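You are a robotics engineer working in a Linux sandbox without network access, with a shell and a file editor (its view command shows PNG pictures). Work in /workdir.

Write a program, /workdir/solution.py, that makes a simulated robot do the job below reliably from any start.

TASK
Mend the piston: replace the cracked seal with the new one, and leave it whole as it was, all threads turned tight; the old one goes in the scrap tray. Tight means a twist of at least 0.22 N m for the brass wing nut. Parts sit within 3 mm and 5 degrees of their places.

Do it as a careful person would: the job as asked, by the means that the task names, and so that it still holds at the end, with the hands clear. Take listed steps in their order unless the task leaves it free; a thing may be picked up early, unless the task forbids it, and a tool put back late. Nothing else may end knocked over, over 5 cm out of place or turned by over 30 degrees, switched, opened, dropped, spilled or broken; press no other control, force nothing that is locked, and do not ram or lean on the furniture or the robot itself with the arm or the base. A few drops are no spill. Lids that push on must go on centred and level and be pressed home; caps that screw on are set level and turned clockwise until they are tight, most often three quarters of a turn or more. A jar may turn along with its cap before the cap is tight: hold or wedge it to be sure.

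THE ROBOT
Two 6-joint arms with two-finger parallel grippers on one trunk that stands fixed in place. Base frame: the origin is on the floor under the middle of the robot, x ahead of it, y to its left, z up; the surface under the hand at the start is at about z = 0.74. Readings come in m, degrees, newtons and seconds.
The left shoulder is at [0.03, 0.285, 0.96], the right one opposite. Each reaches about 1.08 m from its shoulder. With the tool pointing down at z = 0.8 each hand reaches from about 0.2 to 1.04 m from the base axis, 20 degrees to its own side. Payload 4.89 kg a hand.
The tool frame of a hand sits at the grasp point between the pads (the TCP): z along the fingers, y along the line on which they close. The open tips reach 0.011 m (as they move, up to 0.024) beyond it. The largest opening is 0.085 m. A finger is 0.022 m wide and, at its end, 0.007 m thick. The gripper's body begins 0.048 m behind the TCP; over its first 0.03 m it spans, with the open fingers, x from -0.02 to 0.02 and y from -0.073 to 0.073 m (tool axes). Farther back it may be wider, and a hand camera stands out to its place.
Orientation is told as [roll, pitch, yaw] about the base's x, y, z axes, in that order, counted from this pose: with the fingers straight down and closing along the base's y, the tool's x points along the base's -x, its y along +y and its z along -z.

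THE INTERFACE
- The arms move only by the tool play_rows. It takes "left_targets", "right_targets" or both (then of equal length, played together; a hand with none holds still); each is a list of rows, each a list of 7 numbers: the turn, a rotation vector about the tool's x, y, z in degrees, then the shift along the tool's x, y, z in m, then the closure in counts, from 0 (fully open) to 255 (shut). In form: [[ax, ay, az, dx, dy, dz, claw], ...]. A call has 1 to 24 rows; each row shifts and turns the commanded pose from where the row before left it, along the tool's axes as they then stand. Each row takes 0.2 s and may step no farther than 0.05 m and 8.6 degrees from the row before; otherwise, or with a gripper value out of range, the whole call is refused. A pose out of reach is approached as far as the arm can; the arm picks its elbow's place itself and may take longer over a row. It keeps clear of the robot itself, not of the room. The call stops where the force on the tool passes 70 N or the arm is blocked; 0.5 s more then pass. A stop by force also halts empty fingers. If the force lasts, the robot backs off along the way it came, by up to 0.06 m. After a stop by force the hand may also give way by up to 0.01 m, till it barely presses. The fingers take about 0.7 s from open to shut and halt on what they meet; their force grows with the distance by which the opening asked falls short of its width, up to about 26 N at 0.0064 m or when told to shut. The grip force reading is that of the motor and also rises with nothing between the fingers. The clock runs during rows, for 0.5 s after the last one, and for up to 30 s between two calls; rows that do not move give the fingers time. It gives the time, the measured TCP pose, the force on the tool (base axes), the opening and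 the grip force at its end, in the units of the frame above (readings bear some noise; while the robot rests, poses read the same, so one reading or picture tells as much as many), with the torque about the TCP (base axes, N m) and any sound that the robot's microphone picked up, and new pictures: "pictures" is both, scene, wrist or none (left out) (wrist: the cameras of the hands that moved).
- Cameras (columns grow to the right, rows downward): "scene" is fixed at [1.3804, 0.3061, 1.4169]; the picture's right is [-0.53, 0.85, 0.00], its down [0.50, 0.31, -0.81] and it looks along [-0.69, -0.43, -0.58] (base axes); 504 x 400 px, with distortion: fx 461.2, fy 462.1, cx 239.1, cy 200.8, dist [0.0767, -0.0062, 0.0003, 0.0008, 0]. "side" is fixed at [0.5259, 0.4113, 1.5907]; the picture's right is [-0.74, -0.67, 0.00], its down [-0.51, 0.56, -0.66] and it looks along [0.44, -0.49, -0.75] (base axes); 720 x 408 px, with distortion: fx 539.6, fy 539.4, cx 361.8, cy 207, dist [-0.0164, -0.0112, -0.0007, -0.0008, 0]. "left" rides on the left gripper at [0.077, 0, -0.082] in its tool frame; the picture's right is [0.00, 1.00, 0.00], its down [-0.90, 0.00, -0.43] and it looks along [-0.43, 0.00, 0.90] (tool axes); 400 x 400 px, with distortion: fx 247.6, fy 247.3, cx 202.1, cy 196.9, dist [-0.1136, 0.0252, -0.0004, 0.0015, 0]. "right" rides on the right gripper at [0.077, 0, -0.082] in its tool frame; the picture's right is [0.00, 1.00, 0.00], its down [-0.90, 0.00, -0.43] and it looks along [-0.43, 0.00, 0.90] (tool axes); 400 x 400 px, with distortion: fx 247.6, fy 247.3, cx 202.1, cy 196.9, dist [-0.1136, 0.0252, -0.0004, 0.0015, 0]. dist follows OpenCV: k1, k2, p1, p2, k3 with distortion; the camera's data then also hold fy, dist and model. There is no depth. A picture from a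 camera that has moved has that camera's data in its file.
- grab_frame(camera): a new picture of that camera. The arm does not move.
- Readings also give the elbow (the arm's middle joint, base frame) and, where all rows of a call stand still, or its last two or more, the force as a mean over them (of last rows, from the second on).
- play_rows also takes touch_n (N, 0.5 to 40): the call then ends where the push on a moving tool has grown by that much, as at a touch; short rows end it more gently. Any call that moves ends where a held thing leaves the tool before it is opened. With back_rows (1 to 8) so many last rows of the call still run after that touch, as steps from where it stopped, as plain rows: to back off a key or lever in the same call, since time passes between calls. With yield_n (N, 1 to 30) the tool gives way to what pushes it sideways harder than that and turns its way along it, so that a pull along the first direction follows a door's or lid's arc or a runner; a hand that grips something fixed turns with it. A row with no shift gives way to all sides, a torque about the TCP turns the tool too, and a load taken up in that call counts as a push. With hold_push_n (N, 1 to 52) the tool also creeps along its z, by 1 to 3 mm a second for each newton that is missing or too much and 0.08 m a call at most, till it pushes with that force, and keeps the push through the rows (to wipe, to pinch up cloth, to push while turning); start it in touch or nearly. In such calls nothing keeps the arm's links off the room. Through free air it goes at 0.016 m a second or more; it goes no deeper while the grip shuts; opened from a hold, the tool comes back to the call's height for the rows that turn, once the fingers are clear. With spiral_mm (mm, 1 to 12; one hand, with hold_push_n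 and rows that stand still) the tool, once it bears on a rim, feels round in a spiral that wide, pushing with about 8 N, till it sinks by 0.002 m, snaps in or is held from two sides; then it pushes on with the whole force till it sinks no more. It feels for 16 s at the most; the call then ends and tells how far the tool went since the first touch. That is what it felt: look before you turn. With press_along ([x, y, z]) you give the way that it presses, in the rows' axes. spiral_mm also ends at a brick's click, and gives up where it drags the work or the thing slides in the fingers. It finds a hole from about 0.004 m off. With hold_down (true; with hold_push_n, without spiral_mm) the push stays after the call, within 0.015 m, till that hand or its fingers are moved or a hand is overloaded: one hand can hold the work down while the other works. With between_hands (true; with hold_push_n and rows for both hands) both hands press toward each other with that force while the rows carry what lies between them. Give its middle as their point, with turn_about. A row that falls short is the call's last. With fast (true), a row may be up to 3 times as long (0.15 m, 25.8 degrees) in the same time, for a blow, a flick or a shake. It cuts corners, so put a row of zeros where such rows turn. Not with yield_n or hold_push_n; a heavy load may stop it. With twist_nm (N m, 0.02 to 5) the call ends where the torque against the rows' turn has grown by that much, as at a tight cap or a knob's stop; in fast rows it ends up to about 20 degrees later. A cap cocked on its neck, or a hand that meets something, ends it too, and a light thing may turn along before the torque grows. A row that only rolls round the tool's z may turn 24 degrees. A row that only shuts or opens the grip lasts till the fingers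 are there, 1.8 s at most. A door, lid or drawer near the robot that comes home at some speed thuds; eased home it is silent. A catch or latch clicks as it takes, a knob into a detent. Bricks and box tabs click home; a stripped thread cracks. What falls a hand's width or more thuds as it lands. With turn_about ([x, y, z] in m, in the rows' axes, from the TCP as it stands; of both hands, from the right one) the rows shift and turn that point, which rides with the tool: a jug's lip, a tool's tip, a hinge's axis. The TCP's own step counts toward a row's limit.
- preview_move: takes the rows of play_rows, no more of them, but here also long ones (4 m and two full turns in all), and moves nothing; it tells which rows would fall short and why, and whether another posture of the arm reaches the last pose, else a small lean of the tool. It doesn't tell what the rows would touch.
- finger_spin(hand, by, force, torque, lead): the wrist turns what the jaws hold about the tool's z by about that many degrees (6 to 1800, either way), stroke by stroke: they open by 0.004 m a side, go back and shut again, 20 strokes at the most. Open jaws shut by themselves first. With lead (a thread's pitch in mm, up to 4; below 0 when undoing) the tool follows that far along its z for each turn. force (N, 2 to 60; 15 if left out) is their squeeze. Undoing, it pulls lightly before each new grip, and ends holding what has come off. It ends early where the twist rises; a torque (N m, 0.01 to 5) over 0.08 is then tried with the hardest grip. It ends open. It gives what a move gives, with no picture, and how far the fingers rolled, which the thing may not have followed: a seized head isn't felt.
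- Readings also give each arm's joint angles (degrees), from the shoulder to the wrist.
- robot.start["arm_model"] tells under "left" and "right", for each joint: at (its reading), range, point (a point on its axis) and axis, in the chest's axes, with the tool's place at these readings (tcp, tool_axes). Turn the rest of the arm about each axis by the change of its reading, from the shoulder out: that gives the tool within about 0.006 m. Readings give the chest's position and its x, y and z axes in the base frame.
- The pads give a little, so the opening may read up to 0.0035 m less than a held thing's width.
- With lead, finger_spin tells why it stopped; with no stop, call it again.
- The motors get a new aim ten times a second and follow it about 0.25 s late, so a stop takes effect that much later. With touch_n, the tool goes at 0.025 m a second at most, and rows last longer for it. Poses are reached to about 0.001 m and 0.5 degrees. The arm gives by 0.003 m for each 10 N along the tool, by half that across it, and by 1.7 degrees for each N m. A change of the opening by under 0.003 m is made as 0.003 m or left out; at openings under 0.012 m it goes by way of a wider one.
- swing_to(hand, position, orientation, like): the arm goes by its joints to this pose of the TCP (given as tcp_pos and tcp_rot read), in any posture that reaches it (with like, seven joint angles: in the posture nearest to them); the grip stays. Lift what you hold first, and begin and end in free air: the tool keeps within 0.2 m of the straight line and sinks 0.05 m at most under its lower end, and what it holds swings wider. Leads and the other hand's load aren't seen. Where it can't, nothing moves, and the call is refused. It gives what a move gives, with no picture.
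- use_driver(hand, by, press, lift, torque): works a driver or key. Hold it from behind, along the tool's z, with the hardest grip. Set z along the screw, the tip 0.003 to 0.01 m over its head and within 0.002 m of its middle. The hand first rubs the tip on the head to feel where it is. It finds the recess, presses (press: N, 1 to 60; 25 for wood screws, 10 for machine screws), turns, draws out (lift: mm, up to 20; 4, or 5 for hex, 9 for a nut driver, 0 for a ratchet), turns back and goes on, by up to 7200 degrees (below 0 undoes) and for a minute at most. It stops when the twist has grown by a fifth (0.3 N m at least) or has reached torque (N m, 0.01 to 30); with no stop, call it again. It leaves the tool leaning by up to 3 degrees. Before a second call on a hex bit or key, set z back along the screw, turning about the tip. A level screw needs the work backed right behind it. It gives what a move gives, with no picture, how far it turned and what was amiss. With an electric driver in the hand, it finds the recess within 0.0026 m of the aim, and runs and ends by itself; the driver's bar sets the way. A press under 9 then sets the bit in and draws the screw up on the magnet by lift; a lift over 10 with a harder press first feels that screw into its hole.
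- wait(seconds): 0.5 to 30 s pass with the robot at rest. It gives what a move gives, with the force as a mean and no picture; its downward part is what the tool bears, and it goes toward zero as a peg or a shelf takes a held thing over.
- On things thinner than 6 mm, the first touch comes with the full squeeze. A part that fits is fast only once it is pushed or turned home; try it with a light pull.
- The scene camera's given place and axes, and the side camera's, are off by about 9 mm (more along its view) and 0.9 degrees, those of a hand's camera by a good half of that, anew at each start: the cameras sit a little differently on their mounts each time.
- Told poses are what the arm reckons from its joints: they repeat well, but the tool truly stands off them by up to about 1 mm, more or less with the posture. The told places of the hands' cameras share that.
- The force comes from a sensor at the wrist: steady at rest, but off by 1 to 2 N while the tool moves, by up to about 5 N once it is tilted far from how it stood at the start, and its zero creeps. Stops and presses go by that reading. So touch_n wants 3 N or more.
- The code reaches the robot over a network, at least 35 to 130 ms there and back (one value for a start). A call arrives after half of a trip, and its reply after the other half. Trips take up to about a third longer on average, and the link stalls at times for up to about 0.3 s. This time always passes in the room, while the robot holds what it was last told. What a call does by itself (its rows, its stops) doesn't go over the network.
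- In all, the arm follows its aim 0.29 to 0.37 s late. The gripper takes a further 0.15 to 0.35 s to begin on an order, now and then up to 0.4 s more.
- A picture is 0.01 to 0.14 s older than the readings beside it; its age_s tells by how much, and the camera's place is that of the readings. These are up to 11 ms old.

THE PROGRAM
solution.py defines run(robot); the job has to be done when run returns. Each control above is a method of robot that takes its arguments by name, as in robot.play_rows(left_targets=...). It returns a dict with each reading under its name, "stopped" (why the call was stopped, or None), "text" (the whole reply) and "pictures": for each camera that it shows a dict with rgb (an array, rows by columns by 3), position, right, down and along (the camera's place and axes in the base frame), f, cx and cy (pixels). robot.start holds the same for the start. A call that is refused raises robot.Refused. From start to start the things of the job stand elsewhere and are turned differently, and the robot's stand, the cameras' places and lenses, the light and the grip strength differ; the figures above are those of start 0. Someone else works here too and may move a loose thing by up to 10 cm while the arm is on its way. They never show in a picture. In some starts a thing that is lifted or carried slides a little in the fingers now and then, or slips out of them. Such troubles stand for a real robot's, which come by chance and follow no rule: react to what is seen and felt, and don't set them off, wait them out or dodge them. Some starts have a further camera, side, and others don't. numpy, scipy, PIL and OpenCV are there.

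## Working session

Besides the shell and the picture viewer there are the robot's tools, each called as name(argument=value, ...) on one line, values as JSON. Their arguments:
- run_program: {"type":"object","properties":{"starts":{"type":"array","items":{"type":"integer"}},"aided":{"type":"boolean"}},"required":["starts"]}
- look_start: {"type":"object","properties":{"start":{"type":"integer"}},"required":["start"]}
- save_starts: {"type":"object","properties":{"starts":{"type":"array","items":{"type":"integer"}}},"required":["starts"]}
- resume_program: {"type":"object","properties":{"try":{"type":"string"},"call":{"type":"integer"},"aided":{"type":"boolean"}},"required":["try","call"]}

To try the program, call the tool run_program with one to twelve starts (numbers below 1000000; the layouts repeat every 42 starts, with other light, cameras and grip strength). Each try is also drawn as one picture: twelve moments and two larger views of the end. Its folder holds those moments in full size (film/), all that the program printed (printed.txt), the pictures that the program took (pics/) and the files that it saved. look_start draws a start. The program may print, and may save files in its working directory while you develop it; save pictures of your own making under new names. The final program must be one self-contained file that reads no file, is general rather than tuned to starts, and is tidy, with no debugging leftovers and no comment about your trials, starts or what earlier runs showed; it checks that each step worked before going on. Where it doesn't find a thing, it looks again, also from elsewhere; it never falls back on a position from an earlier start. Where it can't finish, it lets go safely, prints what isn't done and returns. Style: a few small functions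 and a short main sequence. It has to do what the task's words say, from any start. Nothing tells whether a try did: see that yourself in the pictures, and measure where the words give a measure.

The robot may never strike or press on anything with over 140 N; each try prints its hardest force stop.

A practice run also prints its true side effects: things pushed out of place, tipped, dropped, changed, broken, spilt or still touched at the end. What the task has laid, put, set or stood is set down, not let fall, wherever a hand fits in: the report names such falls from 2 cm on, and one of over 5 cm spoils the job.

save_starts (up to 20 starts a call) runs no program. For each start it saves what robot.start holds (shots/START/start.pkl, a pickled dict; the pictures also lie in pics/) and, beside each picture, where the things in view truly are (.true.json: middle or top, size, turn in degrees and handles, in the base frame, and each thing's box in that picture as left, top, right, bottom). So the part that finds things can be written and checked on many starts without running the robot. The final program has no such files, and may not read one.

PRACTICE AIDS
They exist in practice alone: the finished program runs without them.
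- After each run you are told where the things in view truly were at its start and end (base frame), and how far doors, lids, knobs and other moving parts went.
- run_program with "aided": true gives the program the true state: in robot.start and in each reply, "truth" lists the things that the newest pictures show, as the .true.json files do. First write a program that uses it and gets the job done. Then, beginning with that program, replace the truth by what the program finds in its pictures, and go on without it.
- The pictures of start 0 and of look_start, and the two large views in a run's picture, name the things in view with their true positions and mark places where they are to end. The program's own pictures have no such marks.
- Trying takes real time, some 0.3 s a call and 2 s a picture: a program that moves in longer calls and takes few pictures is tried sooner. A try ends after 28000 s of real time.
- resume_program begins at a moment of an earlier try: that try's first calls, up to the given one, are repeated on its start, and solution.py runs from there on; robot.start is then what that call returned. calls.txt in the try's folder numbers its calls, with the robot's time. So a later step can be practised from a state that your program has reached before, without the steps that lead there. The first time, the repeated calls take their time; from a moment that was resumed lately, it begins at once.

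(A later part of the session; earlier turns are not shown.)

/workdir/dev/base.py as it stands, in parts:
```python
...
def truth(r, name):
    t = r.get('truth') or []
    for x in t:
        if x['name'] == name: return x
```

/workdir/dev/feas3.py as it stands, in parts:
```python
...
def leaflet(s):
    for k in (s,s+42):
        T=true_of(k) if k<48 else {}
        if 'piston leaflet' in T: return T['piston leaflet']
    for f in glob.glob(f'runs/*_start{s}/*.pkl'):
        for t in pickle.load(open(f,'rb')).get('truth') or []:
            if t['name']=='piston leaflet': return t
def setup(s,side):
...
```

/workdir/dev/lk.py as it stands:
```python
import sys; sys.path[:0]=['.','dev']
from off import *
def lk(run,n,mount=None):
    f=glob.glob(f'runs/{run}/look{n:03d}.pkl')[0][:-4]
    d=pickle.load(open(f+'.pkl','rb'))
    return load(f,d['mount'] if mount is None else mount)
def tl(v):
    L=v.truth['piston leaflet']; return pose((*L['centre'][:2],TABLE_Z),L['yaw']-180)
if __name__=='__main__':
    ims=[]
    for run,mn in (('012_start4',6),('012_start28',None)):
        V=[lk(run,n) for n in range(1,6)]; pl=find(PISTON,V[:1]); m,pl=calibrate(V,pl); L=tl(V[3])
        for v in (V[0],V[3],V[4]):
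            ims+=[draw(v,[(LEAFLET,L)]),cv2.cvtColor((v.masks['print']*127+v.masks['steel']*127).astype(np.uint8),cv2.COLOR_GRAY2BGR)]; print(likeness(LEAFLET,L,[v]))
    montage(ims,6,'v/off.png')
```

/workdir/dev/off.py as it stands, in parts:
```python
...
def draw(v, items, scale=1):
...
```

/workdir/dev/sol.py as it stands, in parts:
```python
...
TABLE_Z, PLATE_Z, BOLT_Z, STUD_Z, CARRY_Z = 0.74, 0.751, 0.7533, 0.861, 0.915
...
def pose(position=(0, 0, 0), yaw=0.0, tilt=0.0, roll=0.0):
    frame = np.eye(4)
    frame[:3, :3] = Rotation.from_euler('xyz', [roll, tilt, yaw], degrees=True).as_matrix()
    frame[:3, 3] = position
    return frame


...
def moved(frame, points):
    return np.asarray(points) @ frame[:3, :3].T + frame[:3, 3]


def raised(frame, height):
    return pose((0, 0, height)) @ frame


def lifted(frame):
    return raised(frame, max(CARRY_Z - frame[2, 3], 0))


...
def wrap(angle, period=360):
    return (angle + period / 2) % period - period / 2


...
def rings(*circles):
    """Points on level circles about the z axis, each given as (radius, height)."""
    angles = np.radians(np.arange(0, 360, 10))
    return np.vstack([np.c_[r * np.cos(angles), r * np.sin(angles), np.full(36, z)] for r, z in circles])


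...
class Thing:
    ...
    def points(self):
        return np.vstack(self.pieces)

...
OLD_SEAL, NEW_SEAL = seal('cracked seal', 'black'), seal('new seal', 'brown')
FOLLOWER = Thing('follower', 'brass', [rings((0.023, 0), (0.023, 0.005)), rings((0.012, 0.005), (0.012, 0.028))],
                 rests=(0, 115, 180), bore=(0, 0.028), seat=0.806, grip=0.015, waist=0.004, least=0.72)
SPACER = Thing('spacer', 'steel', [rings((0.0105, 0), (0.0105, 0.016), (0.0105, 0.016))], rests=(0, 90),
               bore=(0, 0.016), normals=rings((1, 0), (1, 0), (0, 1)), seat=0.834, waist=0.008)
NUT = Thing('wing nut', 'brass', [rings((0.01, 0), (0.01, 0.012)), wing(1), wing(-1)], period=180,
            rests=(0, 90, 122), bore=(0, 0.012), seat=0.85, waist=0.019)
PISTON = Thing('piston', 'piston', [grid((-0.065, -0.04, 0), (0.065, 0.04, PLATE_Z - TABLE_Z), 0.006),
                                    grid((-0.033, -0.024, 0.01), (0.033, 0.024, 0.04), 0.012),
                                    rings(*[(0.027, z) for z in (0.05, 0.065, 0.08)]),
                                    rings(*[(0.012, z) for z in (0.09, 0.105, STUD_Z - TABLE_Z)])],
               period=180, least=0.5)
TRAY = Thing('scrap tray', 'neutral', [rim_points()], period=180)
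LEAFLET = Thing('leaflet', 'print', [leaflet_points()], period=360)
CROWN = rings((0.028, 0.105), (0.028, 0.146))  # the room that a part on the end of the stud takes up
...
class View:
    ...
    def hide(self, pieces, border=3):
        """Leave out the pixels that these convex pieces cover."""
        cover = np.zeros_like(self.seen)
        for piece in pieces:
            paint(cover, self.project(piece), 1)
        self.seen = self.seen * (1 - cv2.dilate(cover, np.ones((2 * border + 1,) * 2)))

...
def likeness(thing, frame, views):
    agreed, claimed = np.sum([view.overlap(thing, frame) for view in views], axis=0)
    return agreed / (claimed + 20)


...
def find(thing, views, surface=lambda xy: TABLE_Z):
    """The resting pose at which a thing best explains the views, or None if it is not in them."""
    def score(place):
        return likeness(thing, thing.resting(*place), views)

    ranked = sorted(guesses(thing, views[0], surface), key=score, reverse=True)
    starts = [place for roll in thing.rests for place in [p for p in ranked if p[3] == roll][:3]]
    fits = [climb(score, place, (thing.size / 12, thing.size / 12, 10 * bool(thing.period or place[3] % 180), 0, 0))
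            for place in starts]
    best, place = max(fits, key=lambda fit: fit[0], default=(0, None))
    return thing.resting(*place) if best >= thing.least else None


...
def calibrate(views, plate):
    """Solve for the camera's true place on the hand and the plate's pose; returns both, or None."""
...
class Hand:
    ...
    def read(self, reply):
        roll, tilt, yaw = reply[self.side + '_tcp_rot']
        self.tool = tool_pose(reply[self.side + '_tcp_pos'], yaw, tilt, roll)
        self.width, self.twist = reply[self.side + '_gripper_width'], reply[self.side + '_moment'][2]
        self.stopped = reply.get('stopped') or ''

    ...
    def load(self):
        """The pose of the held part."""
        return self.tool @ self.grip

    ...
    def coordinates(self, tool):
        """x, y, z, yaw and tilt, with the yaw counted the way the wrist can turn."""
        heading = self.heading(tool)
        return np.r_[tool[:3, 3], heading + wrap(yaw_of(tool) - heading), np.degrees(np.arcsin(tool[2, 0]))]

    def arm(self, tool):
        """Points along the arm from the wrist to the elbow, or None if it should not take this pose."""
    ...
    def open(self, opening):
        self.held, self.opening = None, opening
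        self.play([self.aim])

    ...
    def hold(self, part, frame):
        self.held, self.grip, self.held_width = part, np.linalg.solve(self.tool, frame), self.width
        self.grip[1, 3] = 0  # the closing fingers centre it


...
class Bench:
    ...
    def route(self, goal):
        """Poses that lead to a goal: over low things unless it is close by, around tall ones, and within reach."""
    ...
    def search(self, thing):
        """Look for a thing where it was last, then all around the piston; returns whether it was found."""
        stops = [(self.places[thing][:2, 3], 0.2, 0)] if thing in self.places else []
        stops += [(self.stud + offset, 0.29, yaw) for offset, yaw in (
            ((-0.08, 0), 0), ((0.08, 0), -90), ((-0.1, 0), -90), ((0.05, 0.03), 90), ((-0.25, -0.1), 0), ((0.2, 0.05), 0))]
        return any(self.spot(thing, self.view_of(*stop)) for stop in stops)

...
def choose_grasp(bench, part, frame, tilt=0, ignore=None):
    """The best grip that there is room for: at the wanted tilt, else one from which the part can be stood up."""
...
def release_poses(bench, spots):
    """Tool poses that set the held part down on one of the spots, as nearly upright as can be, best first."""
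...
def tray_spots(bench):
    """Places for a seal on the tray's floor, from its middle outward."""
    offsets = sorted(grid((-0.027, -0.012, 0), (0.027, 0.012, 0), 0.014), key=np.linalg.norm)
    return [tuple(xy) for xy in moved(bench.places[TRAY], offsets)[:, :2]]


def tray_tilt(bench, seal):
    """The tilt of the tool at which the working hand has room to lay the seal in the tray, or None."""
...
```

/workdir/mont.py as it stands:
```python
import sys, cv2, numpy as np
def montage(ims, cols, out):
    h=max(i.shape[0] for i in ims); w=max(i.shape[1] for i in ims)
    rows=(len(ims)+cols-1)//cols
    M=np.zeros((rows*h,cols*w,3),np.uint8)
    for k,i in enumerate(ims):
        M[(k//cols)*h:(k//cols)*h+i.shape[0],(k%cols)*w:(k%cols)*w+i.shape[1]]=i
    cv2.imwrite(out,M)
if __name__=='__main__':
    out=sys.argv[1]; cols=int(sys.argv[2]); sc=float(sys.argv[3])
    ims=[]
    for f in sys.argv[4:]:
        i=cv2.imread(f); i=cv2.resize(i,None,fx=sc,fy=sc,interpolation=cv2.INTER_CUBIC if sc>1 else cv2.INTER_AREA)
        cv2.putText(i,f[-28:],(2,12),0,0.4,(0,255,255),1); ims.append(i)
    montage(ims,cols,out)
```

```bash
cd /workdir && cat > dev/f7.py <<'E'
from feas3 import *
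np.set_printoptions(suppress=True,linewidth=200,precision=3)
s=int(sys.argv[1]); b,c,L=setup(s,'right'); h=b.hand; b.idle.aim=b.idle.parked
print(c,L)
w=tray_tilt.__wrapped__ if hasattr(tray_tilt,'__wrapped__') else None
b.search=lambda t: True
w=tray_tilt(b,OLD_SEAL); fr=pose((*c,OLD_SEAL.seat)); g=choose_grasp(b,OLD_SEAL,fr,w,ignore=PISTON)
h.tool=g.tool; h.width=g.width; h.opening=0; h.hold(OLD_SEAL,fr); h.aim=lifted(g.tool)
x=next(release_poses(b,tray_spots(b)))
ps=b.route(raised(x[1],0.035))
for p in ps:
    heading=h.heading(p); left=np.array([-np.sin(np.radians(heading)), np.cos(np.radians(heading)), 0]); link=np.cross(left,p[:3,2]); link/=np.linalg.norm(link)
    cuff=moved(p,(0,0,-0.242))+0.1*link+0.134*h.sign*left
    print(h.coordinates(p),'span %.3f'%np.linalg.norm(cuff-h.shoulder),'dot %.2f'%(p[:3,0]@link),'head %.0f'%heading,h.arm(p) is None)
E
python3 dev/f7.py 3; (timeout 500 python3 dev/feas4.py 1 2 4 5 6 10 11 13 14 15 16 19 20 21 23 > /tmp/a.txt 2>&1 & timeout 500 python3 dev/feas4.py 24 25 26 27 29 30 31 34 35 36 37 38 40 41 > /tmp/b.txt 2>&1; wait); cat /tmp/a.txt /tmp/b.txt
```

```text
[ 0.83 -0.06] {'name': 'piston leaflet', 'centre': [0.878, -0.349, 0.873], 'size': [0.42, 0.193, 0.265], 'yaw': 160.0, 'tilt': 0, 'foot_top_z': [0.74, 1.005], 'box': [-13, 187, 59, 325]}
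[  0.804  -0.082   0.915 -60.     30.   ] span 0.753 dot 0.44 head 7 False
[  0.773  -0.096   0.915 -60.     30.   ] span 0.720 dot 0.45 head 6 False
[  0.742  -0.11    0.915 -60.     30.   ] span 0.687 dot 0.47 head 5 False
[  0.711  -0.124   0.915 -60.     30.   ] span 0.655 dot 0.48 head 5 False
[  0.68   -0.139   0.915 -60.     30.   ] span 0.623 dot 0.50 head 4 False
[  0.684  -0.138   0.915 -52.5    30.   ] span 0.644 dot 0.60 head 4 False
[  0.687  -0.137   0.915 -45.     30.   ] span 0.664 dot 0.70 head 5 False
[  0.691  -0.136   0.915 -37.5    30.   ] span 0.684 dot 0.77 head 6 False
[  0.695  -0.136   0.915 -30.     30.   ] span 0.702 dot 0.84 head 7 False
[  0.699  -0.135   0.915 -22.5    30.   ] span 0.718 dot 0.89 head 8 False
[  0.703  -0.134   0.915 -15.     30.   ] span 0.732 dot 0.93 head 9 False
[ 0.706 -0.134  0.915 -7.5   30.   ] span 0.745 dot 0.96 head 10 False
[ 0.71  -0.133  0.915  0.    30.   ] span 0.756 dot 0.99 head 11 False
[ 0.714 -0.132  0.915  7.5   30.   ] span 0.765 dot 1.00 head 12 False
[ 0.718 -0.131  0.915 15.    30.   ] span 0.771 dot 1.00 head 13 False
[ 0.722 -0.131  0.915 22.5   30.   ] span 0.776 dot 0.99 head 14 False
[ 0.725 -0.13   0.915 30.    30.   ] span 0.778 dot 0.98 head 15 False
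[ 0.729 -0.129  0.915 37.5   30.   ] span 0.778 dot 0.95 head 16 False
[ 0.733 -0.129  0.915 45.    30.   ] span 0.776 dot 0.91 head 17 False
[ 0.737 -0.128  0.915 52.5   30.   ] span 0.772 dot 0.86 head 18 False
[ 0.741 -0.127  0.915 60.    30.   ] span 0.767 dot 0.80 head 19 False
[ 0.745 -0.127  0.915 67.5   30.   ] span 0.759 dot 0.72 head 20 False
[ 0.748 -0.126  0.915 75.    30.   ] span 0.749 dot 0.63 head 20 False
[ 0.752 -0.125  0.915 82.5   30.   ] span 0.738 dot 0.53 head 21 False
[ 0.756 -0.124  0.915 90.    30.   ] span 0.726 dot 0.41 head 21 False
[ 0.76  -0.124  0.915 97.5   30.   ] span 0.713 dot 0.28 head 22 False
[  0.764  -0.123   0.915 105.     30.   ] span 0.700 dot 0.14 head 22 False
[  0.767  -0.122   0.915 112.5    30.   ] span 0.686 dot -0.01 head 22 False
[  0.771  -0.122   0.915 120.     30.   ] span 0.672 dot -0.17 head 22 False
[  0.775  -0.121   0.915 127.5    30.   ] span 0.660 dot -0.32 head 21 False
[  0.779  -0.12    0.915 135.     30.   ] span 0.647 dot -0.46 head 21 False
[  0.783  -0.12    0.915 142.5    30.   ] span 0.636 dot -0.59 head 20 False
[  0.786  -0.119   0.915 150.     30.   ] span 0.627 dot -0.70 head 19 False
[  0.79   -0.118   0.915 157.5    30.   ] span 0.618 dot -0.80 head 18 False
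[  0.794  -0.117   0.915 165.     30.   ] span 0.611 dot -0.88 head 17 False
[  0.798  -0.117   0.915 172.5    30.   ] span 0.606 dot -0.93 head 16 False
[  0.802  -0.116   0.915 180.     30.   ] span 0.602 dot -0.97 head 15 True
[  0.833  -0.103   0.915 180.     30.   ] span 0.635 dot -0.97 head 15 True
[  0.863  -0.091   0.915 180.     30.   ] span 0.669 dot -0.97 head 16 True
[  0.894  -0.078   0.915 180.     30.   ] span 0.702 dot -0.97 head 16 True
[  0.925  -0.065   0.915 180.     30.   ] span 0.735 dot -0.97 head 16 True
[  0.956  -0.053   0.915 180.     30.   ] span 0.769 dot -0.97 head 16 False
[  0.987  -0.04    0.915 180.     30.   ] span 0.802 dot -0.97 head 17 False
[  0.987  -0.04    0.88  180.     30.   ] span 0.798 dot -0.97 head 17 False
[  0.987  -0.04    0.845 180.     30.   ] span 0.795 dot -0.97 head 17 False
[  0.987  -0.04    0.81  180.     30.   ] span 0.794 dot -0.97 head 17 False
1  (-0.15 0.03) (0.00 0.12) (-0.09 0.12) grip  y0 t-25) tray (0.17 0.02 y-30 t-25) 5.8s
2  (0.00 0.12) (-0.15 -0.12) (-0.12 0.09) grip  y0 t-10) tray (0.15 0.02 y-15 t-10) 5.7s
4  (-0.03 -0.12) (-0.15 0.00) (-0.15 -0.09) grip  y0 t-20) tray (0.17 0.02 y-15 t-20) new seal y15 t0 o79 4.9s
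5  (-0.15 0.00) (-0.06 0.12) (-0.15 0.09) grip  y0 t-20) tray (0.17 0.02 y-15 t-20) 4.2s
6  (-0.15 0.03) (0.00 0.12) (-0.18 -0.06) grip  y0 t-20) tray (0.17 0.02 y-15 t-20) 4.5s
10  (-0.12 0.00) (0.00 0.12) (-0.21 -0.03) grip  y0 t-10) tray (0.15 0.02 y-15 t-10) 5.0s
11  (-0.15 0.00) (-0.12 -0.09) (0.03 0.12) grip  y0 t-25) tray (0.17 0.02 y-30 t-25) 4.6s
13  (-0.15 -0.06) (0.00 0.12) (-0.09 0.12) grip  y0 t-25) tray (0.17 0.02 y-30 t-25) 4.8s
14  (-0.15 0.00) (-0.09 -0.12) (0.00 -0.12) grip  y0 t-10) tray (0.15 0.02 y-15 t-10) 5.8s
15  (-0.12 0.00) (0.00 0.12) (-0.21 0.00) grip  y0 t-25) tray (0.17 0.02 y-30 t-25) 4.6s
16  (-0.15 0.00) (-0.12 -0.09) (0.06 0.12) grip  y0 t-25) tray (0.17 0.02 y-30 t-25) 4.5s
19  (-0.18 -0.06) (-0.12 0.00) (0.00 0.12) grip  y0 t-25) tray (0.17 0.02 y-30 t-25) 5.1s
20  (-0.15 -0.12) (0.00 0.12) (-0.09 0.12) grip  y0 t-25) tray (0.17 0.02 y-30 t-25) 5.0s
21  (-0.15 0.03) (0.00 0.12) (-0.09 0.12) grip  y0 t-10) tray (0.15 0.02 y-15 t-10) 6.5s
23  (-0.15 0.00) (-0.12 -0.09) (-0.15 0.09) grip  y0 t-25) tray (0.17 0.02 y-30 t-25) 5.3s
24  (-0.12 -0.06) (0.00 0.12) (-0.09 0.12) grip  y0 t-20) tray (0.17 0.02 y-15 t-20) 5.0s
25  (-0.15 0.00) (-0.18 -0.09) (0.00 0.12) grip  y0 t-10) tray (0.15 0.02 y-15 t-10) 5.5s
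26  (-0.15 0.03) (0.00 0.12) (-0.09 0.12) grip  y0 t-25) tray (0.17 0.02 y-30 t-25) 4.4s
27  (-0.15 0.00) (-0.12 -0.09) (0.00 0.12) grip  y0 t-10) tray (0.15 0.02 y-15 t-10) 4.5s
29  (0.00 -0.12) (-0.15 -0.03) (-0.12 -0.12) grip  y0 t-10) tray (0.15 0.02 y-15 t-10) 4.4s
30  (-0.15 0.00) (0.00 0.12) (-0.21 0.06) grip  y0 t-10) tray (0.15 0.02 y-15 t-10) 4.8s
31  (-0.15 0.00) (-0.12 -0.09) (-0.06 -0.12) grip  y0 t-20) tray (0.17 0.02 y-15 t-20) new seal y30 t0 o79 4.6s
34  (-0.15 0.00) (0.03 0.12) (-0.18 0.09) grip  y0 t-25) tray (0.17 0.02 y-30 t-25) 5.1s
35  (-0.03 -0.12) (-0.15 -0.12) (0.00 0.12) grip  y0 t-10) tray (0.15 0.02 y-15 t-10) 4.5s
36  (-0.12 -0.09) (0.00 0.12) (-0.09 0.12) grip  y0 t-25) tray (0.17 0.02 y-30 t-25) 5.5s
37  (-0.15 0.00) (-0.12 -0.09) (0.03 0.12) grip  y0 t-25) tray (0.17 0.02 y-30 t-25) 4.9s
38  (-0.12 0.00) (0.00 0.12) (-0.12 0.09) grip  y0 t-10) tray (0.15 0.02 y-15 t-10) 5.0s
40  (-0.06 -0.12) (-0.15 0.00) (-0.18 -0.09) grip  y0 t-10) tray (0.15 0.02 y-15 t-10) new seal y0 t-10 o80 6.1s
41  (-0.15 -0.06) (0.00 0.12) (-0.09 -0.12) grip  y0 t-25) tray (0.17 0.02 y-30 t-25) 6.2s
```

```bash
cd /workdir && cat dev/off.py | head -40; cat > dev/lk2.py <<'E'
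from lk import *
import os
for d in sorted(glob.glob('runs/01[23]_*')):
    run=d[5:]
    V=[lk(run,n,np.eye(4)) for n in range(1,6)]
    pl=find(PISTON,V[:1]); 
    if pl is None: print(run,'no piston'); continue
    r=calibrate(V,pl)
    if r is None: print(run,'nocal'); continue
    m,pl=r; v=V[0]
    v.hide([moved(pl,p) for p in PISTON.pieces[1:]+[CROWN]])
    fr=find(LEAFLET,[v]); L=None
    for x in V:
        if 'piston leaflet' in x.truth: L=x.truth['piston leaflet']
    print(run, None if fr is None else (fr[:2,3].round(3), round(np.degrees(np.arctan2(fr[1,0],fr[0,0]))), round(likeness(LEAFLET,fr,[v]),2)), L and (L['centre'][:2], wrap(L['yaw']-180)))
E
python3 dev/lk2.py
```

```text
import sys; sys.path[:0]=['.','dev']
import pickle, time, json, glob
from sol import *
from mont import montage
def load(f, mount=np.eye(4)):
    d=pickle.load(open(f+'.pkl','rb')); v=View(d['pic'],mount)
    T=np.eye(4); T[:3,:3]=d['R']; T[:3,3]=d['p']; v.tool=T
    v.hide([moved(T,grid(*b)) for b in hand_blocks(d['w'])[:-2]],border=6)
    v.truth={t['name']:t for t in d['truth'] or []}
    p=d['pic']; K=np.array([[p['f'],0,p['cx']],[0,p['fy'],p['cy']],[0,0,1]]); v.rgb=cv2.undistort(p['rgb'],K,np.array(p['dist']))
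    return v
def draw(v, items, scale=1):
    im=v.rgb[:,:,::-1].copy(); im=(im*(0.6+0.4*v.seen[:,:,None])).astype(np.uint8)
    im=cv2.resize(im,None,fx=scale,fy=scale,interpolation=cv2.INTER_CUBIC)
    cs=cv2.findContours(cv2.resize(v.seen,None,fx=scale,fy=scale).astype(np.uint8),cv2.RETR_LIST,cv2.CHAIN_APPROX_NONE)[0]; cv2.drawContours(im,cs,-1,(255,255,0),1)
    for th,fr in items:
        if fr is None: continue
        P,m=v.outline(th,fr)
        for p in P+[m]:
            if len(p)>2: cv2.polylines(im,[cv2.convexHull(np.round(np.clip((p+0.5)*scale-0.5,-5000,5000)*16).astype(np.int32))],True,(0,0,255),1,cv2.LINE_AA,4)
    return im
def true_of(s):
    th={}
    for f in glob.glob(f'shots/{s}/pics/*.true.json'):
        for t in json.load(open(f))['things']: th[t['name']]=t
    return th
if __name__=='__main__':
    ims=[]
    for s in [1,2,7,9,11,13,15,19,22,26,28,38]:
        d=f'runs/010_start{s}/'; t0=time.time(); T=true_of(s)
        o=load(d+'over'); plate=find(PISTON,[o],least=0.4); sc=likeness(PISTON,plate,[o])
        c=np.array(T['brass wing nut']['centre'][:2])
        right=s in (7,9,22,28)
        V=[load(d+n) for n in ['over2' if right else 'over','cal1','cal4','cal5','cal3']]
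        mount,pl=calibrate(V,plate)
        n=[len(list(bolt_pixels(v,pl,3))) for v in V]
        res=[np.linalg.norm(v.project(moved(pl,BOLTS))[k]-px) for v in V for k,px in bolt_pixels(v,pl,3)]
        t1=time.time()
        leaf=find(LEAFLET,V[:1]+V[2:3]); tray=find(TRAY,V[:1])
        t2=time.time()
012_start28 (array([ 0.869, -0.249]), -7, np.float64(0.99)) ([0.87, -0.247], -8.0)
012_start4 (array([ 0.907, -0.292]), 6, np.float64(0.99)) ([0.91, -0.29], 6.0)
013_start0 (array([ 0.755, -0.314]), 48, np.float64(0.86)) ([0.883, -0.316], -16.0)
013_start1 (array([ 0.899, -0.341]), -12, np.float64(0.99)) ([0.901, -0.342], -12.0)
013_start13 (array([ 0.705, -0.319]), 1, np.float64(0.97)) ([0.704, -0.318], 1.0)
013_start2 (array([ 0.902, -0.165]), -8, np.float64(0.98)) ([0.904, -0.166], -8.0)
013_start26 (array([ 0.764, -0.248]), -12, np.float64(0.98)) ([0.801, -0.257], -13.0)
013_start28 (array([ 0.87 , -0.249]), -7, np.float64(1.0)) ([0.87, -0.247], -8.0)
013_start3 (array([ 0.875, -0.35 ]), -21, np.float64(0.99)) ([0.878, -0.349], -20.0)
013_start32 (array([ 0.77 , -0.359]), 0, np.float64(0.99)) ([0.77, -0.357], 0.0)
013_start40 (array([ 0.752, -0.283]), 13, np.float64(0.92)) ([0.845, -0.261], 13.0)
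013_start7 (array([ 0.8  , -0.316]), -2, np.float64(0.94)) ([0.791, -0.315], -2.0)
```

```bash
cd /workdir && cp dev/sol.py dev/sol_v3.py && cat dev/sol.py dev/wrap.py > solution.py && python3 -c "import ast;ast.parse(open('solution.py').read())" && echo ok
```

```text
ok
```

```bash
cd /workdir && cat > dev/lk3.py <<'E'
from lk import *
ims=[]
for run in ['013_start0','013_start40','013_start26','013_start7']:
    V=[lk(run,n,np.eye(4)) for n in range(1,6)]
    pl=find(PISTON,V[:1]); m,pl=calibrate(V,pl); v=V[0]
    v.hide([moved(pl,p) for p in PISTON.pieces[1:]+[CROWN]])
    fr=find(LEAFLET,[v]); L=tl([x for x in V if 'piston leaflet' in x.truth][0])
    print(likeness(LEAFLET,L,[v]),likeness(LEAFLET,fr,[v]))
    ims+=[draw(v,[(LEAFLET,L)]),draw(v,[(LEAFLET,fr)]),cv2.cvtColor((v.masks['print']*127+v.masks['steel']*127).astype(np.uint8),cv2.COLOR_GRAY2BGR)]
montage(ims,3,'v/off.png')
E
python3 dev/lk3.py
```

```text
0.9929857932592284 0.859200950542106
0.9919883384559754 0.921681328565474
0.9928130965261833 0.9791426065663451
0.9329796973450374 0.9399421324463914
```

View /workdir/v/off.png

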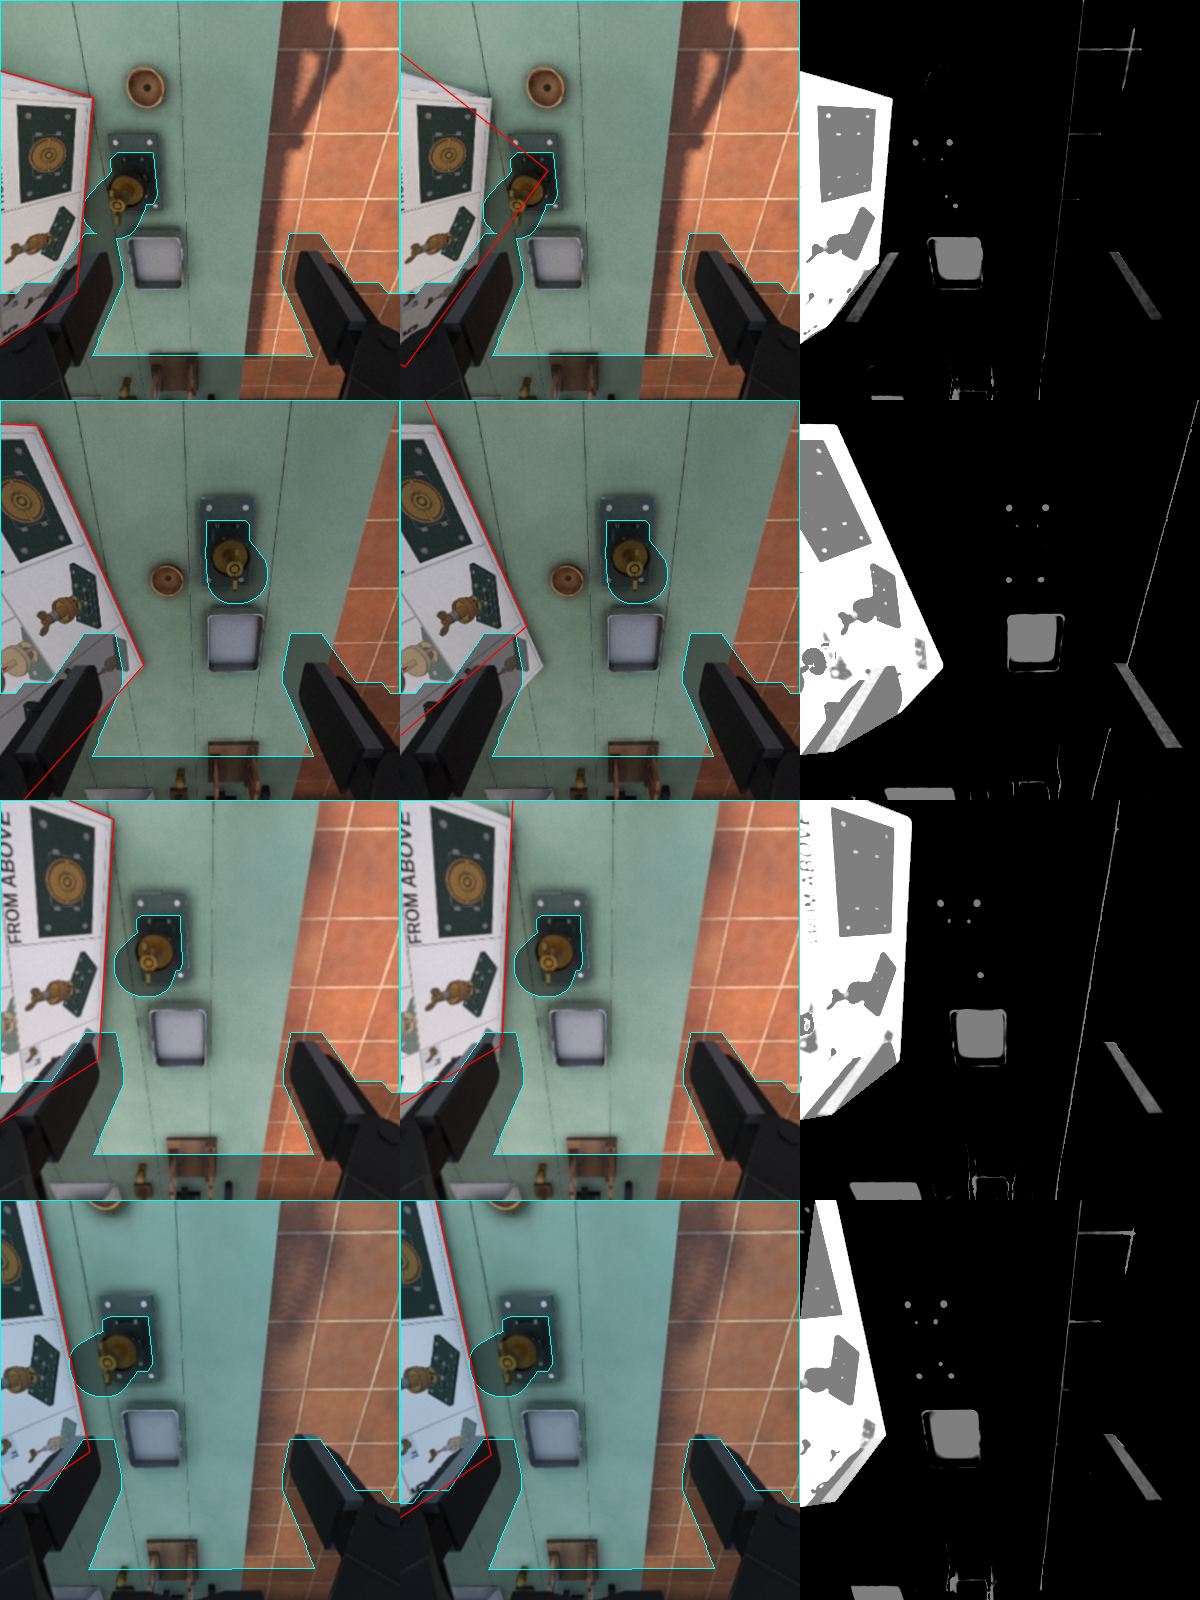

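```bash
cd /workdir && cat > dev/lk4.py <<'E'
from lk import *
import sol
from scipy.optimize import minimize
def climb_nm(score,start,steps):
    at=np.array(start,float); steps=np.array(steps,float); free=steps>0
    def cost(v):
        p=at.copy(); p[free]+=v*steps[free]; return -score(p)
    n=free.sum()
    for size in (1,0.5):
        r=minimize(cost,np.zeros(n),method='Nelder-Mead',options=dict(initial_simplex=size*np.vstack([np.zeros(n),np.eye(n)]),xatol=0.02,fatol=1,maxfev=200))
        at[free]+=r.x*steps[free]
    return -r.fun,at
sets=[]
for d in sorted(glob.glob('runs/01[23]_*')):
    run=d[5:]
    V=[lk(run,n,np.eye(4)) for n in range(1,6)]
    pl=find(PISTON,V[:1]); m,pl=calibrate(V,pl); v=V[0]
    L=tl([x for x in V if 'piston leaflet' in x.truth][0])
    v.hide([moved(pl,p) for p in PISTON.pieces[1:]+[CROWN]])
    sets.append((run,v,L))
from off import load,true_of
from feas3 import leaflet
for s in [1,2,7,9,11,13,15,19,22,26,28,38]:
    d=f'runs/010_start{s}/'
    right=s in (7,9,22,28)
    o=load(d+'over'); plate=find(PISTON,[o])
    V=[load(d+n) for n in ['over2' if right else 'over','cal1','cal4','cal5','cal3']]
    mount,pl=calibrate(V,plate); v=V[0]; v.hide([moved(pl,p) for p in PISTON.pieces[1:]+[CROWN]])
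    L=leaflet(s); sets.append((d,v,pose((*L['centre'][:2],TABLE_Z),L['yaw']-180)))
def err(fr,L): 
    if fr is None: return 'none'
    e=np.linalg.solve(L,fr); return '%4.0f %4.0f %4.0f'%(e[0,3]*1000,e[1,3]*1000,np.degrees(np.arctan2(e[1,0],e[0,0])))
old=sol.climb
for run,v,L in sets:
    out=[]
    for c in (old,climb_nm):
        sol.climb=c; t0=time.time(); fr=find(LEAFLET,[v]); out+=[err(fr,L),'%.2f'%(0 if fr is None else likeness(LEAFLET,fr,[v])),'%.1fs |'%(time.time()-t0)]
    print(run,'%.2f |'%likeness(LEAFLET,L,[v]),*out)
E
python3 dev/lk4.py
```

```text
012_start28 0.98 |   -1   -2    0 0.99 0.4s | -122  -94   78 0.88 0.4s |
012_start4 0.99 |   -3   -1   -0 0.99 0.3s |   -2   -1    0 1.00 0.3s |
013_start0 0.99 | -124  -33   63 0.86 0.3s |    0   -1   -0 1.00 0.3s |
013_start1 0.99 |   -3    0    0 0.99 0.4s |   -3   -1   -1 1.00 0.3s |
013_start13 0.97 |    1   -1   -0 0.97 0.3s |    1   -1    0 0.97 0.5s |
013_start2 0.98 |   -2    1   -0 0.98 0.5s |   -2    1   -0 0.98 0.3s |
013_start26 0.99 |  -38    1    1 0.98 0.3s |    1    1    1 1.00 0.3s |
013_start28 0.99 |    0   -2    1 1.00 0.3s | -121  -94   78 0.88 0.4s |
013_start3 0.98 |   -3   -2   -1 0.99 0.4s |   -3   -2   -1 0.99 0.4s |
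013_start32 0.96 |    0   -2    0 0.99 0.3s |    0   -2    0 0.99 0.3s |
013_start40 0.99 |  -96   -1    0 0.92 0.3s |   -1   -0    0 0.99 0.3s |
013_start7 0.93 |    9   -0    0 0.94 0.3s |   10   -1    0 0.94 0.4s |
runs/010_start1/ 0.98 |   -3   -1   -0 0.99 0.4s |   -3   -2   -1 1.00 0.3s |
runs/010_start2/ 0.98 |   -0    2    0 0.98 0.5s |   -1    2    0 0.99 0.3s |
runs/010_start7/ 0.99 |   -1   -1   -0 1.00 0.2s |   -2   -1   -0 1.00 0.3s |
runs/010_start9/ 0.99 |    6   -0    0 1.00 0.4s |   10   -1    0 1.00 0.4s |
runs/010_start11/ 0.98 |   -2    1   -1 0.99 0.4s |   -3    1   -1 0.99 0.6s |
runs/010_start13/ 0.96 |   -1   -1   -1 0.97 0.4s |   -2   -0   -1 0.97 0.4s |
runs/010_start15/ 0.99 |  -50   -1    0 0.96 0.3s |   -1   -0    0 0.99 0.3s |
runs/010_start19/ 0.98 |   -1   -1    0 0.99 0.3s |   -0   -1    0 0.99 0.3s |
runs/010_start22/ 0.99 |    0   -1   -0 1.00 0.3s |    0   -0    0 1.00 0.3s |
runs/010_start26/ 1.00 |  -45    0    1 0.98 0.3s |   -0   -0    0 1.00 0.4s |
runs/010_start28/ 0.98 |    1   -2    1 0.99 0.4s |    2   -2    1 1.00 0.4s |
runs/010_start38/ 0.97 |    2    5    2 0.98 0.3s |    2    5    2 0.98 0.5s |
```

```bash
cd /workdir && sed -i 's/if p\[3\] == roll\]\[:3\]\]/if p[3] == roll][:9 \/\/ len(thing.rests)]]/' dev/sol.py && grep -n "len(thing.rests)" dev/sol.py && python3 dev/lk4.py > /tmp/a.txt 2>&1 &
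cd /workdir && sleep 2 && cat > dev/lk5.py <<'E'
from lk import *
import sol, re
from scipy.optimize import minimize
exec(open('dev/lk4.py').read().split('sets=[]')[0].split('minimize\n',1)[1])
old=sol.climb
TH={'new seal':(NEW_SEAL,'new seal'),'cracked seal':(OLD_SEAL,'cracked seal'),'follower':(FOLLOWER,'brass follower'),'spacer':(SPACER,'steel spacer'),'wing nut':(NUT,'brass wing nut'),'scrap tray':(TRAY,'scrap')}
for d in sorted(glob.glob('runs/013_*')):
    n=None; cnt=0
    for line in open(d+'/log.txt'):
        m=re.search(r' look (\d+)',line)
        if m: n=int(m[1])
        m=re.search(r'SPOT (new seal|cracked seal|follower|spacer|wing nut|scrap tray)',line)
        if m and n>5 and cnt<9:
            cnt+=1
            th,nm=TH[m[1]]; v=lk(d[5:],n); t=v.truth.get(nm)
            if not t: continue
            true=np.array(t.get('centre') or t.get('top'))
            v.hide([moved(pose((*v.truth[k]['centre'][:2],v.truth[k]['centre'][2]-0.02)),rings((0.03,0),(0.03,0.04))) for k in ('brass follower','brass wing nut','steel spacer','new seal','cracked seal') if k in v.truth and k!=nm and np.linalg.norm(np.array(v.truth[k]['centre'][:2])-true[:2])>0.05])
            out=[]
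            for c in (old,climb_nm):
                sol.climb=c; t0=time.time(); fr=find(th,[v],(lambda xy: 0.744) if th is OLD_SEAL else (lambda xy: TABLE_Z))
                if fr is None: out+=['none |']; continue
                cc=moved(fr,(0,0,th.points[:,2].max()/2))
                out+=['%5.1f %5.1f'%tuple((cc-true)[:2]*1000),'t%3.0f y%4.0f'%(np.degrees(np.arccos(fr[2,2])),wrap(np.degrees(np.arctan2(fr[1,0],fr[0,0])),180)),'%.2f'%likeness(th,fr,[v]),'%.1fs |'%(time.time()-t0)]
            print(d[9:],n,'%-12s'%m[1],*out,t.get('tilt'),t.get('yaw'),flush=True)
E
python3 dev/lk5.py; cat /tmp/a.txt
```

```text
300:    starts = [place for roll in thing.rests for place in [p for p in ranked if p[3] == roll][:9 // len(thing.rests)]]
start0 10 scrap tray    -0.6  -0.4 t  0 y   0 0.97 0.2s |  -0.6  -0.3 t  0 y   0 0.98 0.3s | None 180.0
start0 11 scrap tray    -1.5   0.1 t  0 y   0 0.98 0.2s |  -1.6   0.1 t  0 y  -0 0.98 0.2s | None 180.0
start0 12 scrap tray    -0.9  -0.4 t  0 y  -0 0.97 0.2s |  -0.9  -0.5 t  0 y  -0 0.97 0.2s | None 180.0
start0 13 scrap tray    -1.3   0.0 t  0 y   0 0.97 0.2s |  -1.2  -0.1 t  0 y   0 0.97 0.3s | None 180.0
start0 14 scrap tray    -1.0  -0.4 t  0 y   0 0.97 0.2s |  -0.9  -0.5 t  0 y   0 0.98 0.2s | None 180.0
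start0 15 scrap tray    -2.0   0.0 t  0 y  -0 0.97 0.2s |  -1.8   0.0 t  0 y  -0 0.97 0.2s | None 180.0
start0 16 scrap tray    -1.3  -0.2 t  0 y   0 0.97 0.2s |  -1.2  -0.1 t  0 y   0 0.97 0.3s | None 180.0
start0 17 cracked seal  -0.4  -0.1 t180 y   0 0.84 0.1s |  -0.4  -0.1 t180 y   0 0.84 0.2s | 0 179.0
start0 18 cracked seal  -3.3  -0.2 t  0 y   0 0.84 0.2s |  -3.2  -0.3 t  0 y   0 0.84 0.2s | 0 179.0
start1 6 scrap tray    -2.0  -0.6 t  0 y  -0 0.97 0.2s |  -2.2  -0.5 t  0 y  -0 0.98 0.2s | None 180.0
start1 7 cracked seal   0.5  -0.9 t180 y   0 0.88 0.2s |   0.6  -0.5 t180 y   0 0.88 0.2s | 0 144.0
start1 7 scrap tray    -2.0  -0.6 t  0 y  -1 0.97 0.2s |  -2.1  -0.5 t  0 y  -0 0.97 0.2s | None 180.0
start1 8 new seal      -1.1  -0.6 t  0 y   0 0.96 0.1s |  -1.1  -0.6 t  0 y   0 0.96 0.1s | 0 -14.0
start1 9 follower       0.1  -0.5 t  0 y   0 0.90 0.1s |   0.1  -0.5 t  0 y   0 0.90 0.1s | 0 180.0
start1 10 spacer        -1.8  -0.5 t  0 y   0 0.84 0.1s |  -1.8  -0.4 t  0 y   0 0.84 0.2s | 0 179.0
start1 11 wing nut      -0.1   0.2 t  0 y -22 0.67 0.2s |  -0.1   0.2 t  0 y -22 0.67 0.3s | 0 157.0
start13 6 scrap tray    -1.7  -1.2 t  0 y   0 0.97 0.2s |  -1.5  -1.2 t  0 y   0 0.97 0.3s | None 180.0
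start13 7 cracked seal   0.5  -1.5 t180 y   0 0.90 0.2s |   0.4  -1.5 t180 y   0 0.90 0.2s | 0 120.0
start13 7 scrap tray    -0.9  -1.2 t  0 y   0 0.97 0.2s |  -0.9  -1.1 t  0 y   0 0.97 0.3s | None 180.0
start13 8 new seal      -0.4  -0.8 t  0 y   0 0.96 0.1s |  -0.5  -0.8 t  0 y   0 0.96 0.1s | 0 -123.0
start13 9 follower       0.4  -1.7 t  0 y   0 0.90 0.1s |   0.5  -1.8 t  0 y   0 0.90 0.1s | 0 180.0
start13 10 spacer        -0.8  -1.7 t  0 y   0 0.81 0.2s |  -0.9  -1.9 t  0 y   0 0.81 0.2s | 0 180.0
start13 11 wing nut       0.1  -0.9 t  0 y   0 0.71 0.2s |   0.2  -0.8 t  0 y  -0 0.71 0.3s | 0 179.0
start2 6 spacer        -0.2   0.8 t  0 y   0 0.66 0.1s |  -0.7   0.9 t  0 y   0 0.67 0.2s | 180 -62.0
start2 7 scrap tray    -0.8   0.1 t  0 y  -0 0.97 0.2s |  -1.1   0.0 t  0 y  -0 0.97 0.3s | None 180.0
start2 8 cracked seal   1.7  -0.4 t180 y   0 0.86 0.1s |   1.7  -0.4 t180 y   0 0.86 0.2s | 0 120.0
start2 8 scrap tray    -1.2   0.1 t  0 y  -1 0.97 0.2s |  -1.4  -0.0 t  0 y  -0 0.97 0.2s | None -180.0
start2 9 new seal      -0.2  -0.1 t  0 y   0 0.96 0.1s |  -0.2  -0.0 t  0 y   0 0.96 0.1s | 0 -148.0
start2 10 follower       1.0  -0.4 t  0 y   0 0.89 0.1s |   1.0  -0.4 t  0 y   0 0.89 0.1s | 0 180.0
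start2 11 follower       0.3   1.3 t  0 y   0 0.83 0.1s |   0.3   1.3 t  0 y   0 0.83 0.2s | 0 179.0
start2 12 follower       0.4   0.5 t  0 y   0 0.90 0.1s |   0.4   0.4 t  0 y   0 0.90 0.1s | 0 179.0
start2 13 spacer         0.0  -0.1 t  0 y   0 0.84 0.1s |  -0.1  -0.1 t  0 y   0 0.84 0.2s | 180 -62.0
start26 6 new seal      -1.8  -1.4 t  0 y   0 0.94 0.2s |  -1.8  -1.6 t  0 y   0 0.94 0.3s | 0 177.0
start26 7 scrap tray    -0.9  -0.7 t  0 y   0 0.97 0.2s |  -0.8  -0.6 t  0 y   1 0.97 0.3s | None 180.0
start26 8 cracked seal   0.9  -1.1 t180 y   0 0.89 0.2s |   0.6  -1.2 t180 y   0 0.89 0.2s | 0 120.0
start26 8 scrap tray    -1.2  -0.6 t  0 y   0 0.97 0.2s |  -1.2  -0.4 t  0 y   0 0.97 0.3s | None 180.0
start26 9 new seal      -0.6   0.2 t  0 y   0 0.96 0.1s |  -0.7   0.2 t  0 y   0 0.96 0.1s | 0 177.0
start26 10 follower       1.2  -0.3 t  0 y   0 0.90 0.1s |   1.2  -0.3 t  0 y   0 0.90 0.2s | 0 180.0
start26 11 spacer        -0.2  -0.5 t  0 y   0 0.82 0.2s |  -0.2  -0.2 t  0 y   0 0.82 0.2s | 0 179.0
start26 12 wing nut       0.9  -0.3 t  0 y   3 0.70 0.3s |   0.9  -0.3 t  0 y   2 0.70 0.3s | 0 -178.0
start28 10 wing nut       0.6  -2.6 t122 y  22 0.82 0.3s |   0.5  -2.7 t122 y  22 0.82 0.3s | 121 -159.0
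start28 11 scrap tray    -0.4  -1.2 t  0 y   0 0.98 0.2s |  -0.6  -1.3 t  0 y   0 0.98 0.3s | None 180.0
start28 12 scrap tray    -0.3  -0.9 t  0 y   0 0.97 0.2s |   0.0  -0.9 t  0 y   0 0.97 0.3s | None 180.0
start28 13 cracked seal  -2.8   1.0 t  0 y   0 0.83 0.2s |  -2.6   1.2 t  0 y   0 0.83 0.2s | 0 -180.0
start28 14 cracked seal  -0.1  -1.2 t180 y   0 0.87 0.2s |  -0.0  -1.2 t180 y   0 0.87 0.3s | 0 -179.0
start28 14 scrap tray    -0.6  -0.7 t  0 y   0 0.95 0.2s |  -0.5  -0.6 t  0 y   0 0.96 0.3s | None 180.0
start28 15 new seal      -0.6  -1.5 t  0 y   0 0.97 0.1s |  -0.7  -1.6 t  0 y   0 0.97 0.2s | 0 -18.0
start28 16 follower       1.2  -1.8 t  0 y   0 0.90 0.1s |   1.2  -1.8 t  0 y   0 0.90 0.1s | 0 180.0
start28 17 spacer         0.7  -1.5 t  0 y   0 0.87 0.2s |   0.6  -1.5 t  0 y   0 0.87 0.2s | 0 -167.0
start3 10 scrap tray    -1.1   0.1 t  0 y   0 0.98 0.2s |  -1.0   0.1 t  0 y   0 0.98 0.3s | None 180.0
start3 11 cracked seal  -0.4   0.2 t180 y   0 0.87 0.2s |  -0.6   0.3 t180 y   0 0.87 0.2s | 0 60.0
start3 11 scrap tray    -1.2   0.1 t  0 y   0 0.98 0.2s |  -1.1   0.2 tnan y  -0 0.98 0.3s | None 180.0
start3 12 new seal      -0.4  -0.1 t  0 y   0 0.96 0.2s |  -0.4  -0.2 t  0 y   0 0.96 0.2s | 0 2.0
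start3 13 new seal      -0.6  -0.7 t  0 y   0 0.97 0.1s |  -0.5  -0.7 t  0 y   0 0.97 0.1s | 0 2.0
start3 14 follower       1.5  -0.1 t  0 y   0 0.91 0.2s |   1.4  -0.2 t  0 y   0 0.92 0.2s | 0 180.0
start3 15 follower      -0.2   0.3 t  0 y   0 0.94 0.2s |  -0.1   0.3 t  0 y   0 0.94 0.2s | 0 -170.0
start3 16 follower       0.5  -0.0 t  0 y   0 0.91 0.1s |   0.6  -0.0 t  0 y   0 0.91 0.2s | 0 -170.0
start3 17 spacer        -0.2  -0.0 t  0 y   0 0.87 0.2s |  -0.2  -0.0 t  0 y   0 0.87 0.2s | 0 -180.0
start32 6 scrap tray    -1.7  -0.7 t  0 y   0 0.97 0.2s |  -1.7  -0.6 tnan y   0 0.97 0.3s | None 180.0
start32 7 cracked seal   0.2  -0.9 t180 y   0 0.91 0.2s |   0.3  -0.9 t180 y   0 0.91 0.2s | 0 170.0
start32 7 scrap tray    -1.3  -0.6 t  0 y  -0 0.97 0.2s |  -1.4  -0.5 t  0 y   0 0.97 0.3s | None 180.0
start32 12 new seal      -0.1  -1.8 t  0 y   0 0.95 0.2s |  -0.1  -1.8 t  0 y   0 0.95 0.2s | 0 88.0
start32 13 new seal      -0.8  -1.9 t  0 y   0 0.94 0.2s |  -0.7  -1.9 t  0 y   0 0.94 0.2s | 0 -22.0
start32 14 new seal      -0.9  -0.7 t  0 y   0 0.96 0.1s |  -0.9  -0.7 t  0 y   0 0.96 0.1s | 0 -22.0
start32 15 follower       0.4  -1.7 t  0 y   0 0.89 0.2s |   0.5  -1.3 t  0 y   0 0.89 0.2s | 0 180.0
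start32 16 spacer        -0.3  -0.9 t  0 y   0 0.86 0.2s |  -0.2  -0.9 t  0 y   0 0.86 0.2s | 0 -180.0
start32 17 wing nut       0.4  -0.2 t  0 y   0 0.71 0.2s |   0.3  -0.0 t  0 y   1 0.72 0.3s | 0 -180.0
start40 6 scrap tray    -1.0  -0.6 t  0 y   0 0.98 0.2s |  -0.9  -0.4 t  0 y  -0 0.98 0.3s | None 180.0
start40 7 cracked seal  -0.2  -0.5 t180 y   0 0.90 0.2s |  -0.2  -0.4 t180 y   0 0.90 0.2s | 0 120.0
start40 7 scrap tray    -1.1  -0.3 t  0 y   0 0.97 0.2s |  -1.3  -0.2 t  0 y   0 0.97 0.3s | None 180.0
start40 8 new seal      -0.7  -0.5 t  0 y   0 0.96 0.2s |  -0.7  -0.4 t  0 y   0 0.96 0.3s | 0 108.0
start40 9 new seal      -1.0  -0.5 t  0 y   0 0.95 0.2s |  -1.1  -0.5 t  0 y   0 0.95 0.3s | 0 108.0
start40 10 follower       0.4   0.1 t  0 y   0 0.91 0.1s |   0.5   0.2 t  0 y   0 0.91 0.2s | 0 180.0
start40 11 spacer        -0.4  -0.3 t  0 y   0 0.86 0.1s |  -0.3  -0.2 t  0 y   0 0.86 0.2s | 0 -165.0
start40 12 wing nut       0.5  -0.0 t  0 y  -6 0.71 0.3s |   0.5   0.1 t  0 y  -6 0.71 0.3s | 0 174.0
start7 6 scrap tray    -1.5   0.7 t  0 y  -0 0.98 0.2s |  -1.7   0.7 t  0 y  -0 0.98 0.3s | None 180.0
start7 7 cracked seal  -0.1   0.2 t180 y   0 0.91 0.2s |   0.1   0.0 t180 y   0 0.91 0.2s | 0 165.0
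start7 7 scrap tray    -2.1   0.3 t  0 y  -1 0.96 0.2s |  -2.0   0.2 t  0 y  -1 0.96 0.3s | None 180.0
start7 8 new seal      -0.8   0.6 t  0 y   0 0.96 0.1s |  -0.9   0.5 t  0 y   0 0.97 0.1s | 0 131.0
start7 9 follower       0.9   0.6 t  0 y   0 0.90 0.1s |   0.9   0.7 t  0 y   0 0.90 0.1s | 0 -180.0
start7 10 spacer        -0.9   1.0 t  0 y   0 0.85 0.2s |  -0.7   0.9 t  0 y   0 0.85 0.2s | 0 -180.0
start7 11 wing nut      -0.5   0.5 t  0 y   4 0.69 0.3s |  -0.5   0.5 t  0 y   5 0.69 0.3s | 0 -176.0
start7 12 wing nut       0.1   0.4 t  0 y   5 0.71 0.2s |   0.0   0.4 t  0 y   5 0.72 0.3s | 0 -176.0
start7 13 wing nut      -0.3   0.7 t  0 y   4 0.75 0.4s |  -0.3   0.8 t  0 y   4 0.75 0.5s | 0 -176.0
Traceback (most recent call last):
  File "/workdir/dev/lk4.py", line 17, in <module>
    pl=find(PISTON,V[:1]); m,pl=calibrate(V,pl); v=V[0]
                           ^^^^
TypeError: cannot unpack non-iterable NoneType object/workdir/dev/lk5.py:24: RuntimeWarning: invalid value encountered in arccos
  out+=['%5.1f %5.1f'%tuple((cc-true)[:2]*1000),'t%3.0f y%4.0f'%(np.degrees(np.arccos(fr[2,2])),wrap(np.degrees(np.arctan2(fr[1,0],fr[0,0])),180)),'%.2f'%likeness(th,fr,[v]),'%.1fs |'%(time.time()-t0)]
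```

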